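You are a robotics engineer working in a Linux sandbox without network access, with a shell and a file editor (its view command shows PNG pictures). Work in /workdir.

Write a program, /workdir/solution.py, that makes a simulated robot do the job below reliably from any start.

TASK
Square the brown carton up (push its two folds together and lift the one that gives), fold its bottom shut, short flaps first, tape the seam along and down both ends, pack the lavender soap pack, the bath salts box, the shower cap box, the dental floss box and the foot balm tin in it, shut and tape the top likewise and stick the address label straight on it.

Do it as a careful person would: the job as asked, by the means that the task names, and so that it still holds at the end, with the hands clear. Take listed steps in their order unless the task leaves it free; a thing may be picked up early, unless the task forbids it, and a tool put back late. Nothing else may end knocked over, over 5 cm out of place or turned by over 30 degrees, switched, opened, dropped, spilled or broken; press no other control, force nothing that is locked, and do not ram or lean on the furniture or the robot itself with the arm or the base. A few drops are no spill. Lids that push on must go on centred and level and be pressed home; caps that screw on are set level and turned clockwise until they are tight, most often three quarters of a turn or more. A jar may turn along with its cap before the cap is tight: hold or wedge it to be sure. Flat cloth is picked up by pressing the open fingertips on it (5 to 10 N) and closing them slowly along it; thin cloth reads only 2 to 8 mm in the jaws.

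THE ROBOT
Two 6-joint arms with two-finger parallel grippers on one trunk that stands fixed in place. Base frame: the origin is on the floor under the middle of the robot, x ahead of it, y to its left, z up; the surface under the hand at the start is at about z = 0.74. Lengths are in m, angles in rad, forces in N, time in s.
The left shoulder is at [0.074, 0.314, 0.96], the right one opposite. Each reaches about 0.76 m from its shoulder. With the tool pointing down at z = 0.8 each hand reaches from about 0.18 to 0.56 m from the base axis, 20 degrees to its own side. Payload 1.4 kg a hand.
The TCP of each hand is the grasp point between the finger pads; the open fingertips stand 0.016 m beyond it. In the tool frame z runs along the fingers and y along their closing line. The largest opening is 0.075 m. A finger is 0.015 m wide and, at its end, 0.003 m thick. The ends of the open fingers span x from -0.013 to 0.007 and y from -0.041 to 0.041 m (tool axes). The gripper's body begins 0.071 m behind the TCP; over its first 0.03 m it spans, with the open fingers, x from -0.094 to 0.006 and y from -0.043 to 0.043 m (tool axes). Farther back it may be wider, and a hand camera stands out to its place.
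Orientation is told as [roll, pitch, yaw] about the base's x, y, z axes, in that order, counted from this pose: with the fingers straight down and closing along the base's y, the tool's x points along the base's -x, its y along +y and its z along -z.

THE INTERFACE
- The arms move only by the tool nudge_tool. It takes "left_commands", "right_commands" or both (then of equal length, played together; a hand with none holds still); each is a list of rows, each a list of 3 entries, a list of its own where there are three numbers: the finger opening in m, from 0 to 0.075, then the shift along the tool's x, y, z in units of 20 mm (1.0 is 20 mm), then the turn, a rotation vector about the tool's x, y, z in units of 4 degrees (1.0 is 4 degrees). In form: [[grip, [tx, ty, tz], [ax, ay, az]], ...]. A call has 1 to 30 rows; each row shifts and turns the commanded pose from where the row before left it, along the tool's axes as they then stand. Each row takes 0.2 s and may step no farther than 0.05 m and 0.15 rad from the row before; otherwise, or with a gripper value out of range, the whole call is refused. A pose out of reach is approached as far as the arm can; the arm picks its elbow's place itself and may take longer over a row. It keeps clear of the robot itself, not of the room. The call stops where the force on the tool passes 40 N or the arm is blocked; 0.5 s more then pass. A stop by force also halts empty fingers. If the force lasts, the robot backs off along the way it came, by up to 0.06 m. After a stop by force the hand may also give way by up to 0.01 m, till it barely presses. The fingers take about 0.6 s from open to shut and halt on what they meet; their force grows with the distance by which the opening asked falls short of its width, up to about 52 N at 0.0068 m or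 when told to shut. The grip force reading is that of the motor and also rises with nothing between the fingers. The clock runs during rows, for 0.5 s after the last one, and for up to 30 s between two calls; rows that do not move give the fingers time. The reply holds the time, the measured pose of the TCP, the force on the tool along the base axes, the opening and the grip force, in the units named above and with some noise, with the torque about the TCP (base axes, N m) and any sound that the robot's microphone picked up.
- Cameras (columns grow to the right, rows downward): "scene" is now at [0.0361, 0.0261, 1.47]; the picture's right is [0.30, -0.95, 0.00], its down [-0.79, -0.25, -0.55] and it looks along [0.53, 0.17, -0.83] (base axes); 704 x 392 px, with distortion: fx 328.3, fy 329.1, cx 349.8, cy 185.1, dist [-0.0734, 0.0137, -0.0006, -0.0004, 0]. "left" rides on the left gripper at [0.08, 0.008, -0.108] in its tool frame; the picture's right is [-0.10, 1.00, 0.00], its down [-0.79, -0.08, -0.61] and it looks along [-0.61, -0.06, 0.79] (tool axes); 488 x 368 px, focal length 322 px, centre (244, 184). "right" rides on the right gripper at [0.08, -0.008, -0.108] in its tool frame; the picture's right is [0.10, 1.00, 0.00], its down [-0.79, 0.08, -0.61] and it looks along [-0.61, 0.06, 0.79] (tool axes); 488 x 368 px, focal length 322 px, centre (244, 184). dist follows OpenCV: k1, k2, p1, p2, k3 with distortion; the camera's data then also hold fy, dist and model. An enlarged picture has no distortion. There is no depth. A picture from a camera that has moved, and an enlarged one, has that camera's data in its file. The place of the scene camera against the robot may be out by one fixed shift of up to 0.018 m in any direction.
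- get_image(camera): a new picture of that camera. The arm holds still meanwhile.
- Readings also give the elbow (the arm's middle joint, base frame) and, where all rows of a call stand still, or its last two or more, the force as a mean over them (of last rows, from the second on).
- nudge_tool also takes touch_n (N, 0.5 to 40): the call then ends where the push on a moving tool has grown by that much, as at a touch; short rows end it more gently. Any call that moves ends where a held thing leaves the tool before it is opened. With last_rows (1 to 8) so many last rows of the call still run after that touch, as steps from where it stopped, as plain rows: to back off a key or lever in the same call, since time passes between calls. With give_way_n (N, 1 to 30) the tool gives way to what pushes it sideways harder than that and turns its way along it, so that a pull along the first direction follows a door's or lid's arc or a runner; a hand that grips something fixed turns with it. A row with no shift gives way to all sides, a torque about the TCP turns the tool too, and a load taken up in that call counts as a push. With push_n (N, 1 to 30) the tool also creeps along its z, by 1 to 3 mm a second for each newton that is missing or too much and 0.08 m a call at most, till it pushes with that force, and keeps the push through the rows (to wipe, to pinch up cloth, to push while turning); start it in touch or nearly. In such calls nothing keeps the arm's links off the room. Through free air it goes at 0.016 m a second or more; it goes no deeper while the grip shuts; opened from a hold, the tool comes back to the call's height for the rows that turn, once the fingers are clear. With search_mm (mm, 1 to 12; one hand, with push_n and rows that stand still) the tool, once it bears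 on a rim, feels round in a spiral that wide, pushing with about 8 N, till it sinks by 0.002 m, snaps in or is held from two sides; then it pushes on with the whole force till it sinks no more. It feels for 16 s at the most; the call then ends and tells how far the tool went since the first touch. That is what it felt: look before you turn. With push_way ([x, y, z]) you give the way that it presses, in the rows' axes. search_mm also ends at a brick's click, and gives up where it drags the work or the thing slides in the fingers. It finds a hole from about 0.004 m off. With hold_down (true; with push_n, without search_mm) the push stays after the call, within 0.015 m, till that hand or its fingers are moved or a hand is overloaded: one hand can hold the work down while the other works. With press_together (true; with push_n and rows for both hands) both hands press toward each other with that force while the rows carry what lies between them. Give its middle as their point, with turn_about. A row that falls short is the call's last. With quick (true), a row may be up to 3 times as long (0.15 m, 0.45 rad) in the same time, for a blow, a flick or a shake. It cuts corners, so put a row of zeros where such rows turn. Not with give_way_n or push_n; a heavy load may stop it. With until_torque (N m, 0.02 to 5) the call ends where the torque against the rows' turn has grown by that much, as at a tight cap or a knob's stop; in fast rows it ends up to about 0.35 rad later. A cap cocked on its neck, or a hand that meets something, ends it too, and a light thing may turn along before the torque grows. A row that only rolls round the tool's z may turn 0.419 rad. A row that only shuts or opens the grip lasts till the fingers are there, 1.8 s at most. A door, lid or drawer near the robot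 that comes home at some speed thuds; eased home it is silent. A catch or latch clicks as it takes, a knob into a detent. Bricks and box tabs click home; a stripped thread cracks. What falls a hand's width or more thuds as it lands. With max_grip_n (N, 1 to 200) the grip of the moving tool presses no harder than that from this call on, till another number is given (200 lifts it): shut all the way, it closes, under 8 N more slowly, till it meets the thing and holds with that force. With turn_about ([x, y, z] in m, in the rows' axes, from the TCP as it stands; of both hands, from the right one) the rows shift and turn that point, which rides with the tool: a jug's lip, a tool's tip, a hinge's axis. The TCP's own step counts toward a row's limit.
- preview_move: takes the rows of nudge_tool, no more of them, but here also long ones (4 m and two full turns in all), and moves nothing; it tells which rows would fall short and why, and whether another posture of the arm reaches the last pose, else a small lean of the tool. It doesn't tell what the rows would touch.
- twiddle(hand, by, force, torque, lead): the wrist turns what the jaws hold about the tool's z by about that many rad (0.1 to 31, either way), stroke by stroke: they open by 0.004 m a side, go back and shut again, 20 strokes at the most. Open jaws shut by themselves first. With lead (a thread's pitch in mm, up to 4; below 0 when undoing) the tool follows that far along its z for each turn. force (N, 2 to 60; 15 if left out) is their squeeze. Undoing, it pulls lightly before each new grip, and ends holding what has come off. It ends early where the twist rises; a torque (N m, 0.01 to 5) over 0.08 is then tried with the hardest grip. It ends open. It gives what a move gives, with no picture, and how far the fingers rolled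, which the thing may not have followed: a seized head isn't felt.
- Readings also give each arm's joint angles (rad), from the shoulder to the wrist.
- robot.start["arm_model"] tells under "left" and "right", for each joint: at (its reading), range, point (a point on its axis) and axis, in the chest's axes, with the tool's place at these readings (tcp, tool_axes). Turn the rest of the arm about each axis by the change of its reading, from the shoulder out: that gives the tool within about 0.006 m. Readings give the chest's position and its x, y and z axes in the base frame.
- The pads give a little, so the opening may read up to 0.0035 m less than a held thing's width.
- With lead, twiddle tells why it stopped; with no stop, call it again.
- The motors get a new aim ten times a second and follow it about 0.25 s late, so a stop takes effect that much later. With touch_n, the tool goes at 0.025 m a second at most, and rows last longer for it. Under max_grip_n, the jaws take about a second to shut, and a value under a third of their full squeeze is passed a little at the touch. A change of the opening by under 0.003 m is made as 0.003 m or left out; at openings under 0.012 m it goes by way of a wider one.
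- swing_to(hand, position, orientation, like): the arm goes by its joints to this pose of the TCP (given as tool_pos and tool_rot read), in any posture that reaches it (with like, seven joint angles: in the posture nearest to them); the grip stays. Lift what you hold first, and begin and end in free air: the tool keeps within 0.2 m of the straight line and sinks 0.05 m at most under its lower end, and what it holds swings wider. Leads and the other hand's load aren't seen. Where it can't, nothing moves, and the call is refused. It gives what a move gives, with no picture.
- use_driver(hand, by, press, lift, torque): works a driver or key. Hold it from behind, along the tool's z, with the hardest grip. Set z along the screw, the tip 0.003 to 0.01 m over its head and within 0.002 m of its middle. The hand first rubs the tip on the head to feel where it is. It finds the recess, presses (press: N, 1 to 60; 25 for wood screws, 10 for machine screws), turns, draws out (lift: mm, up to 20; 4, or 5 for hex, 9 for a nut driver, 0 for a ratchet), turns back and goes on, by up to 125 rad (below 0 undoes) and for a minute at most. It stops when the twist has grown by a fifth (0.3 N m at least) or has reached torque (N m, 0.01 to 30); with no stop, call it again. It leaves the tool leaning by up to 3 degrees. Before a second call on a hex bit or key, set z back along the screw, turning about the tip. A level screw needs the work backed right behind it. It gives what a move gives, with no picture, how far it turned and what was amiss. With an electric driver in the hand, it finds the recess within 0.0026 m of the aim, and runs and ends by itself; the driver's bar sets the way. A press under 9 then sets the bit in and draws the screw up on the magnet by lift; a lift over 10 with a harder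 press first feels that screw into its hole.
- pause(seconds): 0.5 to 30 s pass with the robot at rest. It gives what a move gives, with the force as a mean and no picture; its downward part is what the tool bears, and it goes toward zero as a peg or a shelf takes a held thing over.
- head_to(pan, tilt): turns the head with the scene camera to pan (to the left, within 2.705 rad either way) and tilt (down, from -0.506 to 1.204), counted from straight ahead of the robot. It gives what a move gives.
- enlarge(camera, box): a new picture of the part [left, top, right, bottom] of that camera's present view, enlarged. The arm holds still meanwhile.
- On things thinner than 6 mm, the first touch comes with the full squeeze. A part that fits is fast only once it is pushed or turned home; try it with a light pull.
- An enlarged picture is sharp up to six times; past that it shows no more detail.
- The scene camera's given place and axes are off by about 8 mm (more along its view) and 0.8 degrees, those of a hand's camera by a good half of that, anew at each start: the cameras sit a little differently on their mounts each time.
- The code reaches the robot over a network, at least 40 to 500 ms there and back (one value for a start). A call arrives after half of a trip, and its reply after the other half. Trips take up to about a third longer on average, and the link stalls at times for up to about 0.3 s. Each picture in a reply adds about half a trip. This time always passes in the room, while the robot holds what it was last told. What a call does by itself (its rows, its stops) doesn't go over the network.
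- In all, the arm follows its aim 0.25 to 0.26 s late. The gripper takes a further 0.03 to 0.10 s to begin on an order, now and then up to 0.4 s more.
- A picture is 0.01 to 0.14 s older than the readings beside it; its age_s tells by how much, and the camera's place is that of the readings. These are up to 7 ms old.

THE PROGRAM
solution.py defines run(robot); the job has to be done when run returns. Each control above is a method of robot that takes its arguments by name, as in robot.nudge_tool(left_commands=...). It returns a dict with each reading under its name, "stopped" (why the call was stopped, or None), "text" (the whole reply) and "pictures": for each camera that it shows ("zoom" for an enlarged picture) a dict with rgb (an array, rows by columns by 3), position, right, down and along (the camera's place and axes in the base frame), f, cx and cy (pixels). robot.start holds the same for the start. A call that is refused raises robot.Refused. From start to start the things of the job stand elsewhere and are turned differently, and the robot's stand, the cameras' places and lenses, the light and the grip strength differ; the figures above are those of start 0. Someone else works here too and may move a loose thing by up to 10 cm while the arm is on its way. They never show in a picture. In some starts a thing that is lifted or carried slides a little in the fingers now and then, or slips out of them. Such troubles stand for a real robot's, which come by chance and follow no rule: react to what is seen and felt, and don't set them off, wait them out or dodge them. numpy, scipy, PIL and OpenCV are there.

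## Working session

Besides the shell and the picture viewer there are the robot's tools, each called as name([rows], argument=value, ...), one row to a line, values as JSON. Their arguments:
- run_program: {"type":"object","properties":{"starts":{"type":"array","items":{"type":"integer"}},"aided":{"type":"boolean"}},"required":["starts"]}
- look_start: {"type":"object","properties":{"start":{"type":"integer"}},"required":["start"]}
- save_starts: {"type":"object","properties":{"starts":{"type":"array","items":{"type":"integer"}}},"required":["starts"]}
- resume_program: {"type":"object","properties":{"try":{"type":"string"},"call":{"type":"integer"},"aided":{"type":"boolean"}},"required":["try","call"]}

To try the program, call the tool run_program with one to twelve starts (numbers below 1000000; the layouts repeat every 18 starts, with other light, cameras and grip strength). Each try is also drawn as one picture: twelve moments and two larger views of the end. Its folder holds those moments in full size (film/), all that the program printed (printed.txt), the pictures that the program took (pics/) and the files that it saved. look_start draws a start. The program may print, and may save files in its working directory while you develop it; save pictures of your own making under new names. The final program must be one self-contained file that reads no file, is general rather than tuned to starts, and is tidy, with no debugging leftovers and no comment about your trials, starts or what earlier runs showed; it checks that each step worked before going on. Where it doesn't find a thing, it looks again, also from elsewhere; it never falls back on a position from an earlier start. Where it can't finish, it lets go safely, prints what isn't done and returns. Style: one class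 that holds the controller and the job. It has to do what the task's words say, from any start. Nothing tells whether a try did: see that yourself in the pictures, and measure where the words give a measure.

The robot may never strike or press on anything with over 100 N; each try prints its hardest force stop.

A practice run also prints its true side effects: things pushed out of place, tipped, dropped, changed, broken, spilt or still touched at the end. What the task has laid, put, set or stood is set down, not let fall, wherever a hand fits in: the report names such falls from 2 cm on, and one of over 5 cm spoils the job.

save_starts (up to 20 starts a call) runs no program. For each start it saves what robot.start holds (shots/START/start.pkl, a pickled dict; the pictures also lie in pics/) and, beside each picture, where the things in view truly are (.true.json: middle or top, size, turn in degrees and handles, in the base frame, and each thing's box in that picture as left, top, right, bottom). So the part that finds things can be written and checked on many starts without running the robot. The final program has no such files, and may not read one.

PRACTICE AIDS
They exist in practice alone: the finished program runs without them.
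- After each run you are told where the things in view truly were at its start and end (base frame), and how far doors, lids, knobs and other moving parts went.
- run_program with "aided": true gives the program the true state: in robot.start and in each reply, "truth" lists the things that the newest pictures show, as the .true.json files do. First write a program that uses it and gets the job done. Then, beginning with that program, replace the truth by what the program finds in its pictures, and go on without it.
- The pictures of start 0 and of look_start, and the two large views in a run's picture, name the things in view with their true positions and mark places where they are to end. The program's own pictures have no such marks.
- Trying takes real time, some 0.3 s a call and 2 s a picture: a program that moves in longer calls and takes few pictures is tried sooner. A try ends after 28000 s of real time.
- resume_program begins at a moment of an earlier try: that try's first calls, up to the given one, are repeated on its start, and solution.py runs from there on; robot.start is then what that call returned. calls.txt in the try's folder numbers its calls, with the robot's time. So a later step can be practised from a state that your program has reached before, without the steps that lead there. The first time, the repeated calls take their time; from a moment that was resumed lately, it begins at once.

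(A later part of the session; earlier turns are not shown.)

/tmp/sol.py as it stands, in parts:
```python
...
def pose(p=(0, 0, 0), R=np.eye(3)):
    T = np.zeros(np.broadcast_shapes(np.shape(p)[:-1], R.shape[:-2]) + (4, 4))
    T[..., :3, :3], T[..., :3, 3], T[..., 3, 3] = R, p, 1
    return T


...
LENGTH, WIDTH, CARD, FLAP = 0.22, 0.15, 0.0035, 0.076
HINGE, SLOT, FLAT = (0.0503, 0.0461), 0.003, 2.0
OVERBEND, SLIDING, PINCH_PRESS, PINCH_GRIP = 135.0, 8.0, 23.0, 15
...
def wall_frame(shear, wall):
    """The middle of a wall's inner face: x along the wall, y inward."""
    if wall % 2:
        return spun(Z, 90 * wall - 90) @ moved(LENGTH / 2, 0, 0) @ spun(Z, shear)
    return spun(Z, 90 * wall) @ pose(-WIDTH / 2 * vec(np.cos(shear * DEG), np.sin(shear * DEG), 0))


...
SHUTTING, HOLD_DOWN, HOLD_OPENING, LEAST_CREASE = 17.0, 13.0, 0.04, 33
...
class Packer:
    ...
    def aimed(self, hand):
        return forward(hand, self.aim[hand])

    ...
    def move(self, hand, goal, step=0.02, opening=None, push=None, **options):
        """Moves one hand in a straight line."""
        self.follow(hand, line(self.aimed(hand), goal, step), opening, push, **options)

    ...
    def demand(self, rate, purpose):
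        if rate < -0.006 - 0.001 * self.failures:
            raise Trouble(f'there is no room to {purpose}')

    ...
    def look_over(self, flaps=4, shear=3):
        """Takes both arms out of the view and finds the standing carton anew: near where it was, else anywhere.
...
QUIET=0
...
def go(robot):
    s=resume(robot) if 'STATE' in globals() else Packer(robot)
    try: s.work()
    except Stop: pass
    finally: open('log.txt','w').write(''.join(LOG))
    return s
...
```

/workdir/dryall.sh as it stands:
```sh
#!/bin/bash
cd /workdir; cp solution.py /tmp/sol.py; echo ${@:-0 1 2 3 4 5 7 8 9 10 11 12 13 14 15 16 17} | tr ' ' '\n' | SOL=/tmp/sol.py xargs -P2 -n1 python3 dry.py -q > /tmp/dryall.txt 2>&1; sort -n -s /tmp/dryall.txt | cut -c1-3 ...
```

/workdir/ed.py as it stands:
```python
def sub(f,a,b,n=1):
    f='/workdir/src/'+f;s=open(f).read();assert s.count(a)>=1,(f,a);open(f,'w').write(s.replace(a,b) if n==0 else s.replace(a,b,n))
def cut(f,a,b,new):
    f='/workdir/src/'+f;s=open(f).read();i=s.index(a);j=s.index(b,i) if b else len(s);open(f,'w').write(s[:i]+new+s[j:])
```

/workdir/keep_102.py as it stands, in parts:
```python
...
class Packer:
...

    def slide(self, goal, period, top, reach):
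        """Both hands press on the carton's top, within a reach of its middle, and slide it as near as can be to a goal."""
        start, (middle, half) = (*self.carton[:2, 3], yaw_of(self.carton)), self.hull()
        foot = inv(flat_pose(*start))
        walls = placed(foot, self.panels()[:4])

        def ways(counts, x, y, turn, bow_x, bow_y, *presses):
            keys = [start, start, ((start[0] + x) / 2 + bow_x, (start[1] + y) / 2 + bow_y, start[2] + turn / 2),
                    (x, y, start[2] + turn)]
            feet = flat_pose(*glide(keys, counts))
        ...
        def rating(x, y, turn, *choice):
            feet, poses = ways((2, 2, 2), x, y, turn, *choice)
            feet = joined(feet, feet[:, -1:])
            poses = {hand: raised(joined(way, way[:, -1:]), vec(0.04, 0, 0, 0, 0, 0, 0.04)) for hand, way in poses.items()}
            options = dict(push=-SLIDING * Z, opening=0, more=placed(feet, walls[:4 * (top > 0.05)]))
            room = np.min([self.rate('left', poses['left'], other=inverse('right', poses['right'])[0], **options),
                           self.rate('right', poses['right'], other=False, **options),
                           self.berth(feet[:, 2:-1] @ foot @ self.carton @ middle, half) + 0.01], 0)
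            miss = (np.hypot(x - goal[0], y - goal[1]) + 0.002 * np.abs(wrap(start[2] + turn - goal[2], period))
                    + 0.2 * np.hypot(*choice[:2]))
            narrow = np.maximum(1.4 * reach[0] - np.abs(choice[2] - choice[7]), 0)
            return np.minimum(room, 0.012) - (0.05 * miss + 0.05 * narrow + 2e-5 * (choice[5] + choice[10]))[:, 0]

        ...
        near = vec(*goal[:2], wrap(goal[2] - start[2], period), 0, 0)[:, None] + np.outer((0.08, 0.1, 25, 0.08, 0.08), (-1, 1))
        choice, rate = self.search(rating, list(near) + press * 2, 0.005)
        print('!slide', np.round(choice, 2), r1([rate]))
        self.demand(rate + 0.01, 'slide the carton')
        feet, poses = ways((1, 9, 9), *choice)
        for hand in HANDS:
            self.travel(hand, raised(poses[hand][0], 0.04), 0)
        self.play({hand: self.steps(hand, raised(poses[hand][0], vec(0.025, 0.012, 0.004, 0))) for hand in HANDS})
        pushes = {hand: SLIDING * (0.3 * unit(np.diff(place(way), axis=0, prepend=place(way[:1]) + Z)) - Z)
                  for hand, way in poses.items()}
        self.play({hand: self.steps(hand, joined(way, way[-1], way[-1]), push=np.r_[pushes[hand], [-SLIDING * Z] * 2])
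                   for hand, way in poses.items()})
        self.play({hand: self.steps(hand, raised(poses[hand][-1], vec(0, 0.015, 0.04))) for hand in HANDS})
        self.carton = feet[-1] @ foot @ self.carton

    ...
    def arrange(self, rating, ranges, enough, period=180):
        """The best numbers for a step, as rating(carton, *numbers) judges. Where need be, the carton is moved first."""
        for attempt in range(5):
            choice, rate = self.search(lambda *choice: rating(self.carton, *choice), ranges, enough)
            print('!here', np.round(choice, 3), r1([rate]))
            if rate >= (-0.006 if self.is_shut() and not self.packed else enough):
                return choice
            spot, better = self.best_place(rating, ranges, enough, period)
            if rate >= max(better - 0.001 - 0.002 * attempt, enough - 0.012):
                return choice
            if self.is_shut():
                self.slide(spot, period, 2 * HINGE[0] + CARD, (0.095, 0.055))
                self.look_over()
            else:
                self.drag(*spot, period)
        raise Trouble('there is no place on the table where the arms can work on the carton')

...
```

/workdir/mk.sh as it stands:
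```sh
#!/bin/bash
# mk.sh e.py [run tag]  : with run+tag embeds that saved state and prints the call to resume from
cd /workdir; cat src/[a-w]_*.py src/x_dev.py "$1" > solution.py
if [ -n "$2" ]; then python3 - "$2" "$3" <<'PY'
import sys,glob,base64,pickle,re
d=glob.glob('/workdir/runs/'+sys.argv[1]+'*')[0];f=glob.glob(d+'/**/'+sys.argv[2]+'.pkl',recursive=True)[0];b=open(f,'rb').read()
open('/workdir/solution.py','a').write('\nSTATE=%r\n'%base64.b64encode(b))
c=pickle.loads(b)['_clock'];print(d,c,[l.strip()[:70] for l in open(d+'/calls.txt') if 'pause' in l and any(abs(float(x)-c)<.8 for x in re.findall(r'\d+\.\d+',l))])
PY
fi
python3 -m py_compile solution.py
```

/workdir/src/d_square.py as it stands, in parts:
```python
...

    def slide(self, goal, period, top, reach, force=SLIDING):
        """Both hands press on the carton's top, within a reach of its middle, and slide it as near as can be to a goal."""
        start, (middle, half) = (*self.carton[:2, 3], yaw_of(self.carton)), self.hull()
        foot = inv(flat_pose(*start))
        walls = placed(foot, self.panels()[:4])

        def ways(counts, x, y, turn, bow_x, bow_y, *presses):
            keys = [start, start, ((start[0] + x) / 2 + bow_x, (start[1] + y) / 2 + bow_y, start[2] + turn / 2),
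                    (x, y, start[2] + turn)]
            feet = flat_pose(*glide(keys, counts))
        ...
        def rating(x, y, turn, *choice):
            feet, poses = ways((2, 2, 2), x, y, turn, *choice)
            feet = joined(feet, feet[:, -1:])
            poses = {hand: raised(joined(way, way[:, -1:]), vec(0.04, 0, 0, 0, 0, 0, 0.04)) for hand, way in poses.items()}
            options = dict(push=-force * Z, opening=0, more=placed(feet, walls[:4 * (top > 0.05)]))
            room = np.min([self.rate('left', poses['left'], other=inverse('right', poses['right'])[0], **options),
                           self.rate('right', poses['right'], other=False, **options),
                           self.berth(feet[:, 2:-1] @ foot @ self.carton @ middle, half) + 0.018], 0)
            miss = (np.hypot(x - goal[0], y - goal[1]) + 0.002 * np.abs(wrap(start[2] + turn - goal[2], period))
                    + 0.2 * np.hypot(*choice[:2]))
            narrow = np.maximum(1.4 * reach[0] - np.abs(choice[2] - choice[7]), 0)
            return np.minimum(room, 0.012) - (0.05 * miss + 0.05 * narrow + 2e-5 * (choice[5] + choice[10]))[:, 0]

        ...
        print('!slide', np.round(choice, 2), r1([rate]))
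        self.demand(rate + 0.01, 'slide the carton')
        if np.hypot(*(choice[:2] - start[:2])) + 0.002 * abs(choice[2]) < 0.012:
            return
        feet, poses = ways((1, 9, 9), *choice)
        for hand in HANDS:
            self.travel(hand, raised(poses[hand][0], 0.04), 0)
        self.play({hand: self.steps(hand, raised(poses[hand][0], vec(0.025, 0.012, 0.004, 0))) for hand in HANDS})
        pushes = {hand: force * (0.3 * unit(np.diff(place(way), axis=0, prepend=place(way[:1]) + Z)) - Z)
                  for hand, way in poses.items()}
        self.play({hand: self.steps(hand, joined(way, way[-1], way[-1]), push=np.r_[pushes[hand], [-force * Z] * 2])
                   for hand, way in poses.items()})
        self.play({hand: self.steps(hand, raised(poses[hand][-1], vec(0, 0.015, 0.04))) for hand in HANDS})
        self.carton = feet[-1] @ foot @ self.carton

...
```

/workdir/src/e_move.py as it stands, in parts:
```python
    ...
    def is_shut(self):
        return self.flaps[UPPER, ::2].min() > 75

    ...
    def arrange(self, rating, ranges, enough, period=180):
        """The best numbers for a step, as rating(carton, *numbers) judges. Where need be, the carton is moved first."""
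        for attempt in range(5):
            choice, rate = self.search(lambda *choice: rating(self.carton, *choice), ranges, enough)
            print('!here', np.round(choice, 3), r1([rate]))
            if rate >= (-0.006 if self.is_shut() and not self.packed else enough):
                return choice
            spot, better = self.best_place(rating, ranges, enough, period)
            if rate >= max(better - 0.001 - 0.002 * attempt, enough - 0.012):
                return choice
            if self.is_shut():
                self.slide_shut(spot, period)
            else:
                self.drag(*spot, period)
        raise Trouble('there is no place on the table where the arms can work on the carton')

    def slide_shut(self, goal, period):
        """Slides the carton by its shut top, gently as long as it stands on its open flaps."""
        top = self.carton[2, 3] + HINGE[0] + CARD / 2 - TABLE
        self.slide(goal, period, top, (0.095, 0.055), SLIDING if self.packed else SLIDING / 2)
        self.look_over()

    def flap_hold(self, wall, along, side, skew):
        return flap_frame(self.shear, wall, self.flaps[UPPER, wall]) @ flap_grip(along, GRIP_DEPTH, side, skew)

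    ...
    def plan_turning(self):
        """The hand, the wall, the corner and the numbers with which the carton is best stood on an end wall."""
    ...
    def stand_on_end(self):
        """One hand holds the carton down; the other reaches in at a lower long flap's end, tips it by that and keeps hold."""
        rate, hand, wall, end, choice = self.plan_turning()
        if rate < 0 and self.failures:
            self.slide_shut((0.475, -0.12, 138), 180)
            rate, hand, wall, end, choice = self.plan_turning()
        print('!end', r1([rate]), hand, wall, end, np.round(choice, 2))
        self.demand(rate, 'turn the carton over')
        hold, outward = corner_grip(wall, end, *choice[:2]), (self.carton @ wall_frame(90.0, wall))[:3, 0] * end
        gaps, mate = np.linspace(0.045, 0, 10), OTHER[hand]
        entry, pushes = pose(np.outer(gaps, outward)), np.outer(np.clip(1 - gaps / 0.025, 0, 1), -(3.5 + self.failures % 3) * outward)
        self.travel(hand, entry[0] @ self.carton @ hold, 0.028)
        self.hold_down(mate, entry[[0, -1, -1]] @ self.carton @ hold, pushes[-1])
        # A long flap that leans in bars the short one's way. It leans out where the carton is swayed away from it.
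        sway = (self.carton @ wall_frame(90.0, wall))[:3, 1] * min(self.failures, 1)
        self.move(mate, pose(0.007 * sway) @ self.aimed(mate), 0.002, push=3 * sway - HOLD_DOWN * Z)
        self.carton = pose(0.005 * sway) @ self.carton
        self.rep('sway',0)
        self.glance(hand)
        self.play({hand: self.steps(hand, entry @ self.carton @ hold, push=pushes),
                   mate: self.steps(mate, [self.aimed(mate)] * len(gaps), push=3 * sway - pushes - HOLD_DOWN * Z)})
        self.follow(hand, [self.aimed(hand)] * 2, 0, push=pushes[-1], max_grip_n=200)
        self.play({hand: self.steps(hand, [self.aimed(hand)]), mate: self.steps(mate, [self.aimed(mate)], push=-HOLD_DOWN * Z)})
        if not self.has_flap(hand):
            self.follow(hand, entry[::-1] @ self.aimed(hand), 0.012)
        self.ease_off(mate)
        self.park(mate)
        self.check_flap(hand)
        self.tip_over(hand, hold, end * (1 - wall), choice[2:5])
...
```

resume_program(try="120_start69", call=309, aided=true)

```text
start 69: the program ran to its end; ended at 730 s after 40 calls; force stops 0; side effects: none; picture: runs/124_start69/film.png
truly, at the start (base frame, m): lavender soap pack middle [0.405, 0.323, 0.754], turned 75.0 degrees; brown carton inside top [0.468, 0.061, 0.818], turned -107.0 degrees; bath salts box middle [0.492, 0.264, 0.759], turned -71.0 degrees; shower cap box middle [0.582, 0.262, 0.751], turned -70.0 degrees; dental floss box middle [0.609, 0.453, 0.75], turned 93.0 degrees; foot balm tin middle [0.516, 0.367, 0.752], turned -170.0 degrees; address label middle [0.768, -0.033, 0.815], turned -59.0 degrees; brown carton back bottom flap middle [0.383, -0.07, 0.751], turned to 0.0 degrees (shut 90.0, open 0.0); brown carton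 front bottom flap middle [0.426, 0.074, 0.742], turned to 0.0 degrees (shut 90.0, open 0.0); brown carton left bottom flap middle [0.439, 0.107, 0.748], turned to 0.0 degrees (shut 90.0, open 0.0); brown carton back wall middle [0.468, -0.095, 0.751], turned to 178.0 degrees (shut 90.0, open 0.0); brown carton left wall middle [0.521, 0.082, 0.748], turned to 2.0 degrees (shut 90.0, open 0.0); brown carton back top flap middle [0.553, -0.12, 0.751], turned to 0.0 degrees (shut 90.0, open 0.0); brown carton front top flap middle [0.596, 0.024, 0.742], turned to 0.0 degrees (shut 90.0, open 0.0); brown carton left top flap middle [0.602, 0.058, 0.748], turned to 0.0 degrees (shut 90.0, open 0.0); wall lamp plug middle [0.648, 0.662, 1.122], turned -90.0 degrees
truly, at the end (base frame, m): brown carton middle [0.547, -0.012, 0.866], turned 145.0 degrees; lavender soap pack middle [0.405, 0.323, 0.754], turned 75.0 degrees; bath salts box middle [0.492, 0.264, 0.759], turned -71.0 degrees; shower cap box middle [0.582, 0.262, 0.751], turned -70.0 degrees; dental floss box middle [0.609, 0.453, 0.75], turned 93.0 degrees; foot balm tin middle [0.516, 0.367, 0.752], turned -170.0 degrees; address label middle [0.768, -0.033, 0.815], turned -59.0 degrees; brown carton right bottom flap middle [0.439, -0.031, 0.912], turned to 92.4 degrees (shut 90.0, open 0.0); brown carton back bottom flap middle [0.475, -0.103, 0.917], turned to 90.4 degrees (shut 90.0, open 0.0); brown carton right top flap middle [0.414, -0.011, 0.782], turned to 8.4 degrees (shut 90.0, open 0.0); brown carton front bottom flap middle [0.525, -0.043, 0.917], turned to 90.3 degrees (shut 90.0, open 0.0); brown carton right wall middle [0.409, -0.008, 0.866], turned to 87.5 degrees (shut 90.0, open 0.0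); brown carton back wall middle [0.453, -0.134, 0.866], turned to 92.5 degrees (shut 90.0, open 0.0); brown carton back top flap middle [0.453, -0.133, 0.778], turned to 0.7 degrees (shut 90.0, open 0.0); brown carton left bottom flap middle [0.561, -0.115, 0.912], turned to 92.3 degrees (shut 90.0, open 0.0); brown carton left wall middle [0.591, -0.138, 0.866], turned to 87.5 degrees (shut 90.0, open 0.0)
truly, parts that move: brown carton back bottom flap turns from 90 (shut) to 0 (open) degrees: 0 at the start, 0 to 90.4 on the way, 90.4 at the end; brown carton front bottom flap turns from 90 (shut) to 0 (open) degrees: 0 at the start, 0 to 90.4 on the way, 90.3 at the end; brown carton left bottom flap turns from 90 (shut) to 0 (open) degrees: 0 at the start, 0 to 92.4 on the way, 92.3 at the end; brown carton back wall turns from 90 (shut) to 0 (open) degrees: 178 at the start, 92.5 to 178 on the way, 92.5 at the end; brown carton left wall turns from 90 (shut) to 0 (open) degrees: 2 at the start, 2 to 87.5 on the way, 87.5 at the end; brown carton back top flap turns from 90 (shut) to 0 (open) degrees: 0 at the start, -3.3 to 2.4 on the way, 0.7 at the end; brown carton front top flap turns from 90 (shut) to 0 (open) degrees: 0 at the start, 0 to 0 on the way, 0 at the end; brown carton left top flap turns from 90 (shut) to 0 (open) degrees: 0 at the start, 0 to 0 on the way, 0 at the end
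!survey [504, -58, 866] [-35, 90] [0, 0, 0, -1, 90, 90, 90, 90] [81] front [548, 5, 866]
!ripple -24(5) 3(4) -1(9) 15(8)
!survey [504, -58, 866] [-35, 90] [1, 0, 0, -2, 90, 90, 90, 90] [81] front [548, 5, 866]
!ripple -24(5) 3(4) -1(9) 15(8)
seen l[-485,-242,-134]F[0,0,1]w40.3 r[-2,442,-133]F[0,0,0]w59.8 C[545,-17,866]y143t90 
start {'back top flap': 1.5} [545, -17, 866] 143.0 l[-485,-242,-134]F[0,0,1] r[-2,442,-133]F[0,0,0]
!hold [ -0.05  -0.06 -55.8   27.9  123.38] [13]
~ [0, -1, 3, 0, -1, 0]held {'right top flap': 0.6, 'back top flap': 1.9} [545, -18, 866] 143.0 l[-50,53,-57]F[-1,0,-13] r[-132,76,93]F[1,-1,1]
!glance right [3, -3, -3] [0, 0, 0, 0] [12, 93]
!ripple 12(2) -70(0) -1(2) -2(4)
sway 0 0 {'right top flap': 0.6, 'back top flap': 1.9} [545, -18, 866] 143.0 l[-50,53,-56]F[-1,0,-13] r[-132,73,89]F[1,0,1]
   in {'right top flap': 19.0, 'back top flap': 1.9} [545, -18, 866] 143.0 l[-51,53,-56]F[1,0,-13] r[-105,75,98]F[-4,-1,0]
sway -0.004 -1.5 {'right top flap': 6.1, 'back top flap': 2.4} [544, -18, 866] 143.0 l[-50,55,-57]F[-2,-2,-13] r[-135,77,93]F[0,0,0]
   in {'right top flap': 17.0, 'back top flap': 2.0} [545, -19, 866] 143.0 l[-51,55,-57]F[0,-2,-13] r[-106,74,100]F[-4,-1,0]
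sway 0.004 1.5 {'right top flap': 6.1, 'back top flap': -0.5} [547, -16, 866] 143.0 l[-50,49,-56]F[-1,1,-12] r[-136,77,94]F[-1,0,0]
   in {'right top flap': 20.0, 'back top flap': -0.6} [547, -16, 866] 143.0 l[-51,49,-56]F[1,1,-13] r[-104,76,98]F[-4,-1,0]
sway 0.008 2.0 {'right top flap': 7.2, 'back top flap': -1.1} [547, -15, 866] 143.0 l[-50,48,-56]F[-1,2,-12] r[-135,76,92]F[0,0,0]
   in {'right top flap': 20.1, 'back top flap': -1.6} [548, -15, 866] 143.0 l[-51,48,-56]F[0,2,-13] r[-104,76,98]F[-4,-1,0]
sway 0.012 3 {'right top flap': 11.6, 'back top flap': -1.7} [548, -15, 866] 143.0 l[-50,46,-56]F[-1,4,-12] r[-134,77,93]F[0,0,0]
MOVED brown carton [3, 8, -2, 2, -1] 
   in {'right top flap': 20.9, 'back top flap': -3.0} [550, -8, 866] 144.0 l[-50,42,-56]F[1,3,-13] r[-102,77,98]F[-3,-1,0]
MOVED brown carton [-2, -4, 0, 1, 0] 
sway 0 0 {'right top flap': 8.1, 'back top flap': 0.2} [548, -12, 866] 145.0 l[-49,48,-57]F[-2,-1,-13] r[-136,77,94]F[-1,0,0]
   in {'right top flap': 20.0, 'back top flap': 0.3} [548, -12, 866] 145.0 l[-50,48,-57]F[1,-1,-13] r[-102,75,98]F[-3,-1,0]
off {'right top flap': 8.4, 'back top flap': 0.7} [547, -12, 866] 145.0 l[-49,47,-88]F[1,0,0] r[-134,76,92]F[0,-1,1]
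```

```bash
cd /workdir && for d in runs/1*_start*; do [ -f $d/log.txt ] && awk -v d=$d '/^# /{s=$2} /^!slide/{ if (s>2) {print d, s, $0; n=4; next} } n>0{n--; if ($1=="!survey"|| $1=="MOVED") print "     ", substr($0,1,110)}' $d/log.txt; done | tr -s ' ' | cut -c1-170 | head -40; cat src/h_label.py
```

```text
runs/102_start17 17 !slide [ 0.43 -0.1 2.93 -0.06 0.01 -0.08 0.04 21.12 22.1 36.66 0.09 -0.01 -57.83 0.7 157.47] [11]
 MOVED brown carton [19, 110, -2, 2, 0] slide:1404 arrange:1752 stick_label:2422
 MOVED lavender soap pack [17, 111, -2, 3, -1] slide:1404 arrange:1752 stick_label:2422
 MOVED bath salts box [19, 117, 0, 3, 0] slide:1404 arrange:1752 stick_label:2422
 MOVED shower cap box [18, 121, 0, 3, 0] slide:1404 arrange:1752 stick_label:2422
runs/110_start37 17 !slide [ 0.49 -0.15 -3.47 0. -0. 0.09 -0.03 168.2 32.58 -11.53 -0.05 0.05 137.74 0. 18.49] [11]
 MOVED brown carton [53, 65, -3, -6, -1] slide:1419 arrange:1768 stick_label:2458
 MOVED lavender soap pack [47, 64, -2, -6, -1] slide:1419 arrange:1768 stick_label:2458
 MOVED bath salts box [54, 70, -2, -5, -1] slide:1419 arrange:1768 stick_label:2458
 MOVED shower cap box [51, 78, -1, -5, -1] slide:1419 arrange:1768 stick_label:2458
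runs/110_start41 17 !slide [ 0.44 -0.11 7.09 0. 0. -0.09 0.04 6.32 13.08 80.09 0.07 -0.04 135.32 2.53 -180. ] [12]
 MOVED brown carton [-6, 92, 0, 6, 0] slide:1419 arrange:1768 stick_label:2458
 MOVED lavender soap pack [-11, 102, 0, 5, 0] slide:1419 arrange:1768 stick_label:2458
 MOVED bath salts box [-16, 92, -2, 7, -2] slide:1419 arrange:1768 stick_label:2458
 MOVED shower cap box [-13, 89, 0, 5, 0] slide:1419 arrange:1768 stick_label:2458
runs/110_start43 17 !slide [ 0.43 -0.05 -0.74 -0.01 0. -0.09 0.06 20.67 10.13 86.9 0.08 -0.02 -84.57 0. 51.34] [12]
 MOVED brown carton [8, 132, -1, 0, 0] slide:1419 arrange:1768 stick_label:2458
 MOVED lavender soap pack [9, 132, -2, -1, -1] slide:1419 arrange:1768 stick_label:2458
 MOVED bath salts box [8, 132, -1, -1, 0] slide:1419 arrange:1768 stick_label:2458
 MOVED shower cap box [8, 130, -1, 0, 0] slide:1419 arrange:1768 stick_label:2458
runs/110_start9 17 !slide [ 0.31 0.11 -5.89 -0.01 -0.01 -0.09 0.05 -0.38 24.53 -2.13 0.1 -0.06 127.91 2.77 -101.12] [11]
 MOVED brown carton [-122, 337, -2, -6, -1] slide:1419 arrange:1768 stick_label:2458
 MOVED lavender soap pack [-116, 336, -2, -5, -1] slide:1419 arrange:1768 stick_label:2458
 MOVED bath salts box [-124, 331, -1, -6, -1] slide:1419 arrange:1768 stick_label:2458
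 MOVED shower cap box [-123, 323, -1, -5, -1] slide:1419 arrange:1768 stick_label:2458
runs/117_start57 17 !slide [ 0.45 0.1 36.2 0.01 -0. -0.09 0.03 -9.73 5.85 51. 0.06 -0.05 53.23 32.48 -16.56] [11]
 MOVED brown carton [25, 166, -1, 34, 0] slide:1452 arrange:1807 stick_label:2592
 MOVED lavender soap pack [-7, 149, -1, 33, -1] slide:1452 arrange:1807 stick_label:2592
 MOVED bath salts box [16, 207, 0, 34, 0] slide:1452 arrange:1807 stick_label:2592
 MOVED shower cap box [-20, 231, -1, 33, 0] slide:1452 arrange:1807 stick_label:2592
runs/117_start65 17 !slide [ 0.44 -0.11 4.75 -0. 0. -0.09 -0.03 18.17 14.85 31.54 0.08 -0.03 146.04 0. -57.93] [12]
 MOVED brown carton [24, 76, -1, 4, 0] slide:1452 arrange:1807 stick_label:2592
 MOVED lavender soap pack [20, 77, -1, 4, -1] slide:1452 arrange:1807 stick_label:2592
 MOVED bath salts box [25, 82, 0, 4, 0] slide:1452 arrange:1807 stick_label:2592
 MOVED shower cap box [24, 86, 0, 5, 0] slide:1452 arrange:1807 stick_label:2592
runs/120_start74 17 !slide [ 0.5 0.04 46.08 -0.02 0. -0.1 0.05 -27.24 4.93 67.2 0.07 -0.05 15.07 30.58 9.99] [11]
 MOVED brown carton [131, 92, -1, 41, 0] slide:1468 arrange:1830 stick_label:2650
 MOVED lavender soap pack [66, 88, -1, 42, -1] slide:1468 arrange:1830 stick_label:2650
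 MOVED bath salts box [102, 157, 0, 41, 0] slide:1468 arrange:1830 stick_label:2650
 MOVED shower cap box [82, 184, -1, 42, 0] slide:1468 arrange:1830 stick_label:2650

    # ---------------------------------------------------------------- the address label

    def labelling_rate(self, carton, azimuth, side, picking, laying, turn):
        box = [block((-0.114, -0.079, -0.1), (0.114, 0.079, 0), seam_of(carton))]
        grip = raised(self.things['label'], FEEDER_TOP) @ label_grip(azimuth, side, picking, 0, 0.0002 * picking)
        way = label_place(carton, turn, azimuth) @ label_grip(azimuth, side, laying, vec(-0.03, 0), vec(0.11, 0.01))
        options = dict(opening=0.026, other=False, more=box)
        room = np.min([self.rate('right', grip @ moved(0, 0, vec(0, -0.02, -0.045)), ('label',), **options),
                       self.rate('right', grip, **options) + 0.004,
                       self.rate('right', joined(way, way[:, 1:] @ moved(0, 0, -0.044)), opening=0.008, other=False, more=box)], 0)
        return np.minimum(room, 0.012) - (2e-5 * np.abs(azimuth) + 1e-4 * (picking + laying - 30))[:, 0]

    def stick_label(self):
        """Peels the label off its feeder by the free end, lays it on the carton from the far end on, and presses it."""
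        self.find('label')
        azimuth, side, picking, laying, turn = self.arrange(self.labelling_rate, LABELLING_RANGES, 0.004)
        self.travel('right', forward('right', self.viewpoints('right', place(self.things['label']) + FEEDER_TOP * Z, 1)[0]))
        if not self.still_there('label', 'right'):
            raise Trouble('the label feeder has been moved')
        label, spot = raised(self.things['label'], FEEDER_TOP), label_place(self.carton, turn, azimuth)
        grip = label @ label_grip(azimuth, side, picking, 0, 0.0002 * picking)
        self.travel('right', grip @ moved(0, 0, -0.045), 0.026)
        self.follow('right', grip @ moved(0, 0, np.linspace(-0.04, 0, 6)))
        for _ in range(3):
            self.grip('right', 0, max_grip_n=200)
            self.rep('shut', .09, C=label)
            if self.state['right_grip_width'] < 0.001:
                break
            self.grip('right', 0.026)
            self.move('right', pose(-0.005 * label[:3, 0]) @ self.aimed('right'))
        else:
            raise Trouble('the fingers catch the feeder')
        self.follow('right', label @ label_grip(azimuth, side, picking, vec(0.003, 0.008, 0.015, 0.02, 0.025, 0.03),
                                                vec(0.006, 0.015, 0.03, 0.05, 0.08, 0.12)))
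        self.travel('right', spot @ label_grip(azimuth, side, laying, -0.03, 0.11))
        self.rep('over', .12, C=spot)
        for height in (0.085, 0.065, 0.045, 0.025, 0.011):
            back = np.sqrt(0.097 ** 2 - min(height, 0.08) ** 2) - 0.099
            self.move('right', spot @ label_grip(azimuth, side, laying, back, height), 0.004)
        self.move('right', self.aimed('right'), opening=0.008)
        self.move('right', self.aimed('right') @ moved(0, 0, -0.044), 0.003)
        self.move('right', raised(self.aimed('right'), 0.04))
        self.park('right')
        self.things['label on carton'] = self.labelled()

    def labelled(self):
        """The label's frame on the carton, by the white patch there."""
        seam = seam_of(self.carton)
        picture = self.scene_picture(place(seam), 0.16)
        points = vec(np.arange(-0.11, 0.11, 0.001)[:, None], np.arange(-0.075, 0.075, 0.001), 0)
        _, saturation, light = (sample(part, project(picture, apply(seam, points))) for part in colours(picture['rgb']))
        white = ((saturation < 0.25) & (light > np.median(light))).astype(np.uint8)
        white = cv2.morphologyEx(white, cv2.MORPH_OPEN, np.ones((3, 3))) > 0
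        if white.sum() < 2500:
            raise Trouble('the label is not on the carton')
        (x, y), (length, width), turn = cv2.minAreaRect(points[white][:, :2].astype(np.float32))
        turn = wrap(turn + 90 * (length < width), 180)
        print('!labelled', r1([x, y, length, width]), round(turn), self.truth('address label'))
        return seam @ moved(x, y, 0) @ spun(Z, turn)

    def press_label(self):
        """Presses the label on with both fingertips, dab by dab from its middle outward."""
        label = self.things['label on carton']

        def dab(along, tilt, turn):
            return label @ moved(along, 0, 0.001) @ spun(Z, 180 * (turn > 0)) @ leaning(0, tilt)

        def best(hand):
            def rating(tilt, turn):
                poses = raised(dab(vec(-0.05, 0.05, -0.05, 0.05), tilt, turn), vec(0, 0, 0.03, 0.03))
                return np.minimum(self.rate(hand, poses, push=-10 * Z, opening=0.04), 0.015) - 1e-4 * np.abs(tilt[:, 0])

            return *self.search(rating, [(-35, 35), (-1, 1)]), hand

        choice, rate, hand = max(map(best, HANDS), key=lambda option: option[1])
        print('!dab', hand, r1(choice, 1), r1([rate]))
        self.travel(hand, raised(dab(0, *choice), 0.03), 0.04)
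        for along in sorted(np.linspace(-0.05, 0.05, 9), key=abs):
            self.follow(hand, raised(dab(along, *choice), vec(0.014, 0.004, 0, 0, 0, 0, 0.014)),
                        push=np.outer(vec(0, 0, 0.5, 1, 1, 0, 0), -10 * Z))
        self.move(hand, raised(dab(along, *choice), 0.03))
        self.park(hand)
        if abs(wrap(yaw_of(self.labelled()) - yaw_of(self.carton), 180)) > 8:
            raise Trouble('the label is not straight')
```

```bash
cd /workdir && cat > /tmp/p.py <<'E'
from ed import *
sub('d_square.py','''    def slide(self, goal, period, top, reach, force=SLIDING):
''','''    def slide(self, goal, period, top, reach):
''')
sub('d_square.py','options = dict(push=-force * Z, opening=0,','options = dict(push=-SLIDING * Z, opening=0,')
sub('d_square.py','pushes = {hand: force * (0.3','pushes = {hand: SLIDING * (0.3')
sub('d_square.py','[-force * Z] * 2','[-SLIDING * Z] * 2')
sub('e_move.py','''                self.slide_shut(spot, period)
''','''                self.slide(spot, period, 2 * HINGE[0] + CARD, (0.095, 0.055))
                self.look_over()
''')
cut('e_move.py','    def slide_shut(','    def flap_hold(self','')
sub('e_move.py','''            if rate >= (-0.006 if self.is_shut() and not self.packed else enough):
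                return choice
''','''            if rate >= enough or self.is_shut() and not self.packed:
                self.demand(rate, 'work on the carton')
                return choice
''')
sub('e_move.py','''        if rate < 0 and self.failures:
            self.slide_shut((0.475, -0.12, 138), 180)
            rate, hand, wall, end, choice = self.plan_turning()
''','')
sub('e_move.py','''        sway = (self.carton @ wall_frame(90.0, wall))[:3, 1] * min(self.failures, 1)
        self.move(mate, pose(0.007 * sway) @ self.aimed(mate), 0.002, push=3 * sway - HOLD_DOWN * Z)
        self.carton = pose(0.005 * sway) @ self.carton
''','''        sway = (self.carton @ wall_frame(90.0, wall))[:3, 1] * (2.2 if self.failures else 1.5)
        self.move(mate, pose(0.003 * sway) @ self.aimed(mate), 0.002, push=sway - HOLD_DOWN * Z)
        self.carton = pose(0.0015 * sway) @ self.carton
''')
sub('e_move.py','push=3 * sway - pushes - HOLD_DOWN * Z','push=sway - pushes - HOLD_DOWN * Z')
E
cat ed.py; PYTHONPATH=. python3 /tmp/p.py; grep -n -B2 -A4 'def flap_hold' src/e_move.py
cat src/g_pack.py
```

```text
def sub(f,a,b,n=1):
    f='/workdir/src/'+f;s=open(f).read();assert s.count(a)>=1,(f,a);open(f,'w').write(s.replace(a,b) if n==0 else s.replace(a,b,n))
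def cut(f,a,b,new):
    f='/workdir/src/'+f;s=open(f).read();i=s.index(a);j=s.index(b,i) if b else len(s);open(f,'w').write(s[:i]+new+s[j:])
48-        raise Trouble('there is no place on the table where the arms can work on the carton')
49-
50:    def flap_hold(self, wall, along, side, skew):
51-        return flap_frame(self.shear, wall, self.flaps[UPPER, wall]) @ flap_grip(along, GRIP_DEPTH, side, skew)
52-
53-    def glance(self, hand):
54-        """Lines a hand up with the carton by a picture of its own. The correction lasts till the hand travels on."""

    # ---------------------------------------------------------------- packing the goods

    def spread_flaps(self):
        """Both hands reach into the carton and push its short flaps outward, out of the way of the packing."""
        first = self.flaps[UPPER, 1::2].max()
        start, end, height, angles = FLAP * np.sin(first * DEG) + 0.024, -0.03, 0.042, vec(first, first, -62)

        def ways(carton, inward, heights, *leans):
            return {hand: short_hinge(carton, hand) @ moved(0, inward, heights) @ leaning(*lean)
                    for hand, lean in zip(HANDS, (leans[:3], leans[3:]))}

        def rating(carton, *leans):
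            poses = ways(carton, vec(start, start, end), vec(0.1, height, height), *leans)
            options = dict(ignore=(), opening=0, more=placed(carton, carton_panels(90.0, [[0, angles] * 2, [0] * 4])[4:8]))
            room = np.minimum(self.rate('left', poses['left'], other=inverse('right', poses['right'])[0], **options),
                              self.rate('right', poses['right'], other=False, **options))
            return np.minimum(room, 0.012) - 5e-5 * (leans[1] + leans[4])[:, 0]

        leans = self.arrange(rating, [(-180, 180), (0, 35), (-180, 180)] * 2, 0.004)
        inward, heights = glide([(start, 0.1), (start, height), (end, height), (end, height), (start, height), (start, 0.1)],
                                (5, 10, 15, 6, 4))
        forces = np.r_[np.zeros(8), np.linspace(0, 3.6, 7), np.full(15, 3.6), np.linspace(2, 0, 3), np.zeros(7)]
        poses = ways(self.carton, inward, heights, *leans)
        for hand in HANDS:
            self.travel(hand, poses[hand][-1], 0)
        self.confirm()
        for part in (slice(0, 30), slice(30, 40)):
            self.play({hand: self.steps(hand, poses[hand][part], push=np.outer(forces[part], short_hinge(self.carton, hand)[:3, :3] @ vec(0, -0.9, -0.4))) for hand in HANDS})
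            self.rep('spread', 0.2)
        self.flaps[UPPER, 1::2] = -15
        self.look_over(8)

    def stowing_rate(self, carton, size, spot, along, tilt, *way):
        """The room that the left hand has as it sets one of the goods down in the carton."""
        walls = []
        for wall, half in enumerate([LENGTH / 2, WIDTH / 2] * 2):
            flap = flap_frame(self.shear, wall, self.flaps[UPPER, wall])
            walls += placed(carton, [block((-half, -0.06, -0.05), (half, 0, HINGE[wall % 2]), wall_frame(self.shear, wall)),
                                     block((-half, -0.06, 0), (half, CARD / 2, FLAP), flap)])
        things = way_in(carton, size, spot, vec(0, 0.1, 0.2, 0.32, 0.45, 0.6, 0.8, 1), *way)
        middle, half = box_of(size * (vec(0.8, 0.8, 1) if size[0] == size[1] else 1))
        poses, options = things @ goods_grasp(size, along, tilt), dict(opening=size[1] + 0.01, other=False)
        room = np.min([self.rate('left', poses, {'table', *GOODS}, more=walls, **options),
                       self.rate('left', poses[:, :2], set(self.room), more=placed(carton, self.packed.values()), **options) + 0.004]
                      + [block_distance(wall, apply(things @ middle, CORNERS * half)).min((-1, -2)) + 0.002 for wall in walls], 0)
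        return np.minimum(room, 0.012) - 5e-5 * (np.abs(way[0]) + np.abs(way[1]) + 2 * np.abs(way[2]) + 0.2 * np.abs(way[5]))[:, 0]

    def packing_rate(self, carton, side=None):
        """How well the carton stands for the left arm, with a given side (or either) of it away from that arm."""
        way = place(carton) - vec(0.06, 0.3, 0)
        turn = yaw_of(carton) + 90 * (side or 1) - np.arctan2(way[..., 1], way[..., 0]) / DEG
        askew, rim = np.abs(wrap(turn, 360 if side else 180)), rim_of(carton, vec(0.114, 0.079, 0.05))
        apart = [0.1 * (block_distance(self.room[name][0], rim).min(-1) - 0.02) for name in GOODS if name in self.room]
        reach = np.abs(np.hypot(way[..., 0], way[..., 1]) - 0.475)
        return np.min([0.0005 * (22 - askew), 0.01 - 0.2 * np.maximum(reach - 0.055, 0)] + apart, 0).ravel()

    def picking_rate(self, name, thing, grasp, opening):
        return self.rate('left', around(thing @ grasp), ('table', name), opening=opening, other=False, more=self.panels()[:8])

    def laying_rate(self, name, size, spot, grasp):
        """The room for one of the goods at a spot on the table, and for the hand that sets it down and takes it again."""
        points, carton = apply(spot, box_points(size)), placed(self.carton, [self.hull()])[0]
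        return np.min([self.picking_rate(name, spot, grasp, OPEN),
                       self.picking_rate(name, spot, goods_grasp(size, 0, 25), OPEN),
                       self.free_space(points, (name,)) - 0.01, block_distance(carton, points).min((-1, -2)) - 0.02,
                       self.on_table(points).min((-1, -2)) - 0.01], 0)

    def shift(self, name):
        """Takes one of the goods in whatever way there is room for, and sets it down where there is more."""
        size, thing = self.sizes[name], self.things[name]

        def grasp(turn, askew, tilt):
            return spun(Z, askew) @ turned_grasp(size, turn, 0, tilt, 90 if size[0] < 0.065 else 180)

        def rating(turn, askew, tilt, *spot):
            here = self.picking_rate(name, thing, grasp(turn, askew, tilt), OPEN)
            there = self.laying_rate(name, size, flat_pose(*spot), grasp(turn, askew, tilt))
            return (np.minimum(here, there).clip(None, 0.015) + 0.2 * there.clip(None, 0.03)
                    - (3e-4 * np.abs(askew) + 2e-5 * np.abs(tilt))[:, 0])

        choice, rate = self.search(rating, [(-180, 180), (-15, 15), (-30, 47)] + GOODS_PLACES, 0.015)
        print('!shift', name, np.round(choice, 2), r1([rate]))
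        self.demand(rate, f'take the {name}')
        self.take('left', name, grasp(*choice[:3]), OPEN)
        self.lay('left', flat_pose(*choice[3:]))
        self.park('left')

    def lay_flat(self, name):
        """Lays flat one of the goods that stands on its end, where it would be in the way of the flaps."""
        size, thing = GOODS[name], self.things[name]

        def upended(turn):
            return spun(Z, 180 * (turn > 0)) @ moved(0, -size[2] / 2, size[0] / 2) @ pose(R=np.column_stack([-Z, -X, Y]))

        def rating(turn, tilt, *spot):
            grasp = goods_grasp(size, -0.6, tilt)
            return np.minimum(self.picking_rate(name, thing @ upended(turn), grasp, OPEN),
                              self.laying_rate(name, size, flat_pose(*spot), grasp))

        (turn, tilt, *spot), rate = self.search(rating, [(-1, 1), (35, 47)] + GOODS_PLACES, 0.005)
        print('!flat', name, np.round([turn, tilt, *spot], 2), r1([rate]))
        if rate < 0:
            return self.shift(name)
        self.take('left', name, upended(turn) @ goods_grasp(size, -0.6, tilt), OPEN)
        self.lay('left', flat_pose(*spot) @ inv(upended(turn)))
        self.sizes[name] = size
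        self.park('left')

    def pack(self, name):
        """Packs a thing in the row along the wall that lies away from the left arm. Each row has a wall of its own."""
        if name in self.packed:
            return
        if self.flaps[UPPER, 1::2].max() > -2:
            self.spread_flaps()
        row = next(row for row in ROWS if name in row)
        side = next((np.sign(T[1, 3]) * (1 if other in row else -1) for other, (T, _) in self.packed.items()), None)
        self.arrange(lambda carton, spare: self.packing_rate(carton + 0 * spare[..., None, None], side), [(0, 1)], 0.004,
                     360 if side else 180)

        def rating(turn, along, tilt, *way):
            picking = self.picking_rate(name, self.things[name], turned_grasp(size, turn, along, tilt), opening)
            stowing = self.stowing_rate(self.carton, size, row[name], along, tilt, *way)
            return np.minimum(stowing, picking - 0.004) + 0.05 * np.minimum(picking, 0.025)

        for attempt in range(3):
            self.find(name)
            for _ in range(3):
                if self.sizes[name][2] > 0.055:
                    self.lay_flat(name)
                    self.find(name)
            size, opening = self.sizes[name], min(self.sizes[name][1] + 0.024, OPEN)
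            ranges = PACKING_RANGES[:2] + [(-35, 35) if size[0] == size[1] else (-8, 8)] + PACKING_RANGES[3:]
            (turn, along, tilt, *way), rate = self.search(rating, [(-180, 180)] + ranges, 0.005)
            print('!pack', name, np.round([turn, along, tilt, *way], 2), r1([rate]))
            if rate > 0.003 - 0.004 * attempt or attempt == 2:
                break
            if rate > self.search(partial(self.stowing_rate, self.carton, size, row[name]), ranges)[1] - 0.003:
                break
            self.shift(name)
        self.demand(rate, f'pack the {name}')
        self.take('left', name, turned_grasp(size, turn, along, tilt), opening)
        shares = np.r_[np.linspace(1, 0.2, 9), 0.13, 0.08, 0.04, 0.015, 0, -0.005]
        poses = way_in(self.carton, size, row[name], shares, *way) @ goods_grasp(size, along, tilt)
        self.travel('left', poses[0])
        self.rep('over', 0, C=floor_of(self.carton)); self.dheld(name)
        self.glance('left'); self.dheld(name)
        for first, last in ((0, 4), (4, 7), (7, 10), (10, 15)):
            self.check_grip('left')
            self.follow('left', poses[first:last])
            lag = np.linalg.norm(place(self.tool('left') - poses[last - 1]))
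            print('!lag', r1(place(inv(floor_of(self.carton)) @ self.tool('left') - inv(floor_of(self.carton)) @ poses[last - 1])), end='')
            if lag > 0.012 * (1 + self.failures):
                self.follow('left', poses[last - 1::-1])
                raise Trouble(f'the hand catches on the carton with the {name}')
        self.rep('down', 0, C=floor_of(self.carton))
        self.load['left'] = None
        self.release('left', min(self.state['left_grip_width'] + 0.011, OPEN))
        self.follow('left', poses[-2::-1])
        if not self.lies_in_carton(name):
            self.find(name)
            raise Trouble(f'the {name} is not in the carton')

    def views_inside(self):
        self.look_over()
        yield self.scene_picture(place(self.carton), 0.18)
        for q in self.viewpoints('left', place(self.carton), 3, 20):
            self.travel('left', forward('left', q))
            yield self.hand_picture('left')

    def lies_in_carton(self, name):
        """Looks for a thing's colour on the carton's floor, and notes the thing as packed where it shows."""
        hue, spread, levels, _ = LOOKS[name]
        points = vec(np.arange(-0.11, 0.11, 0.002)[:, None], np.arange(-0.074, 0.075, 0.002), self.sizes[name][2])
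        for picture in self.views_inside():
            floor, (hues, saturation, _) = floor_of(self.carton), colours(picture['rgb'])
            alike = (np.abs(wrap(hues - hue)) < spread) * (saturation > levels[1]) * picture['clear']
            seen = sample(alike, project(picture, apply(floor, points))) > 0.9
            t = self.truth(name); print('!in', picture['hand'], seen.sum(), seen.any() and r1(points[seen].mean(0)), t and (r1(apply(inv(floor),t['centre'])),t['yaw'],t['tilt']))
            if seen.sum() > 100:
                spot = floor @ moved(*points[seen].mean(0)[:2], 0)
                self.packed[name], = placed(inv(self.carton) @ spot, [box_of(self.sizes[name])])
                self.weight += 0.5
                return True
        return False
```

```bash
cd /workdir && cat > e.py <<'E'
TRIES=7;QUIET=2
def run(robot): s=go(robot)
E
./mk.sh e.py && ./dryall.sh 15 8 2>&1 | tail
```

```text
8 calls 481 cpu 143 drags 10 gaps 2 
15 calls 464 cpu 112 drags 7 gaps 1 
```

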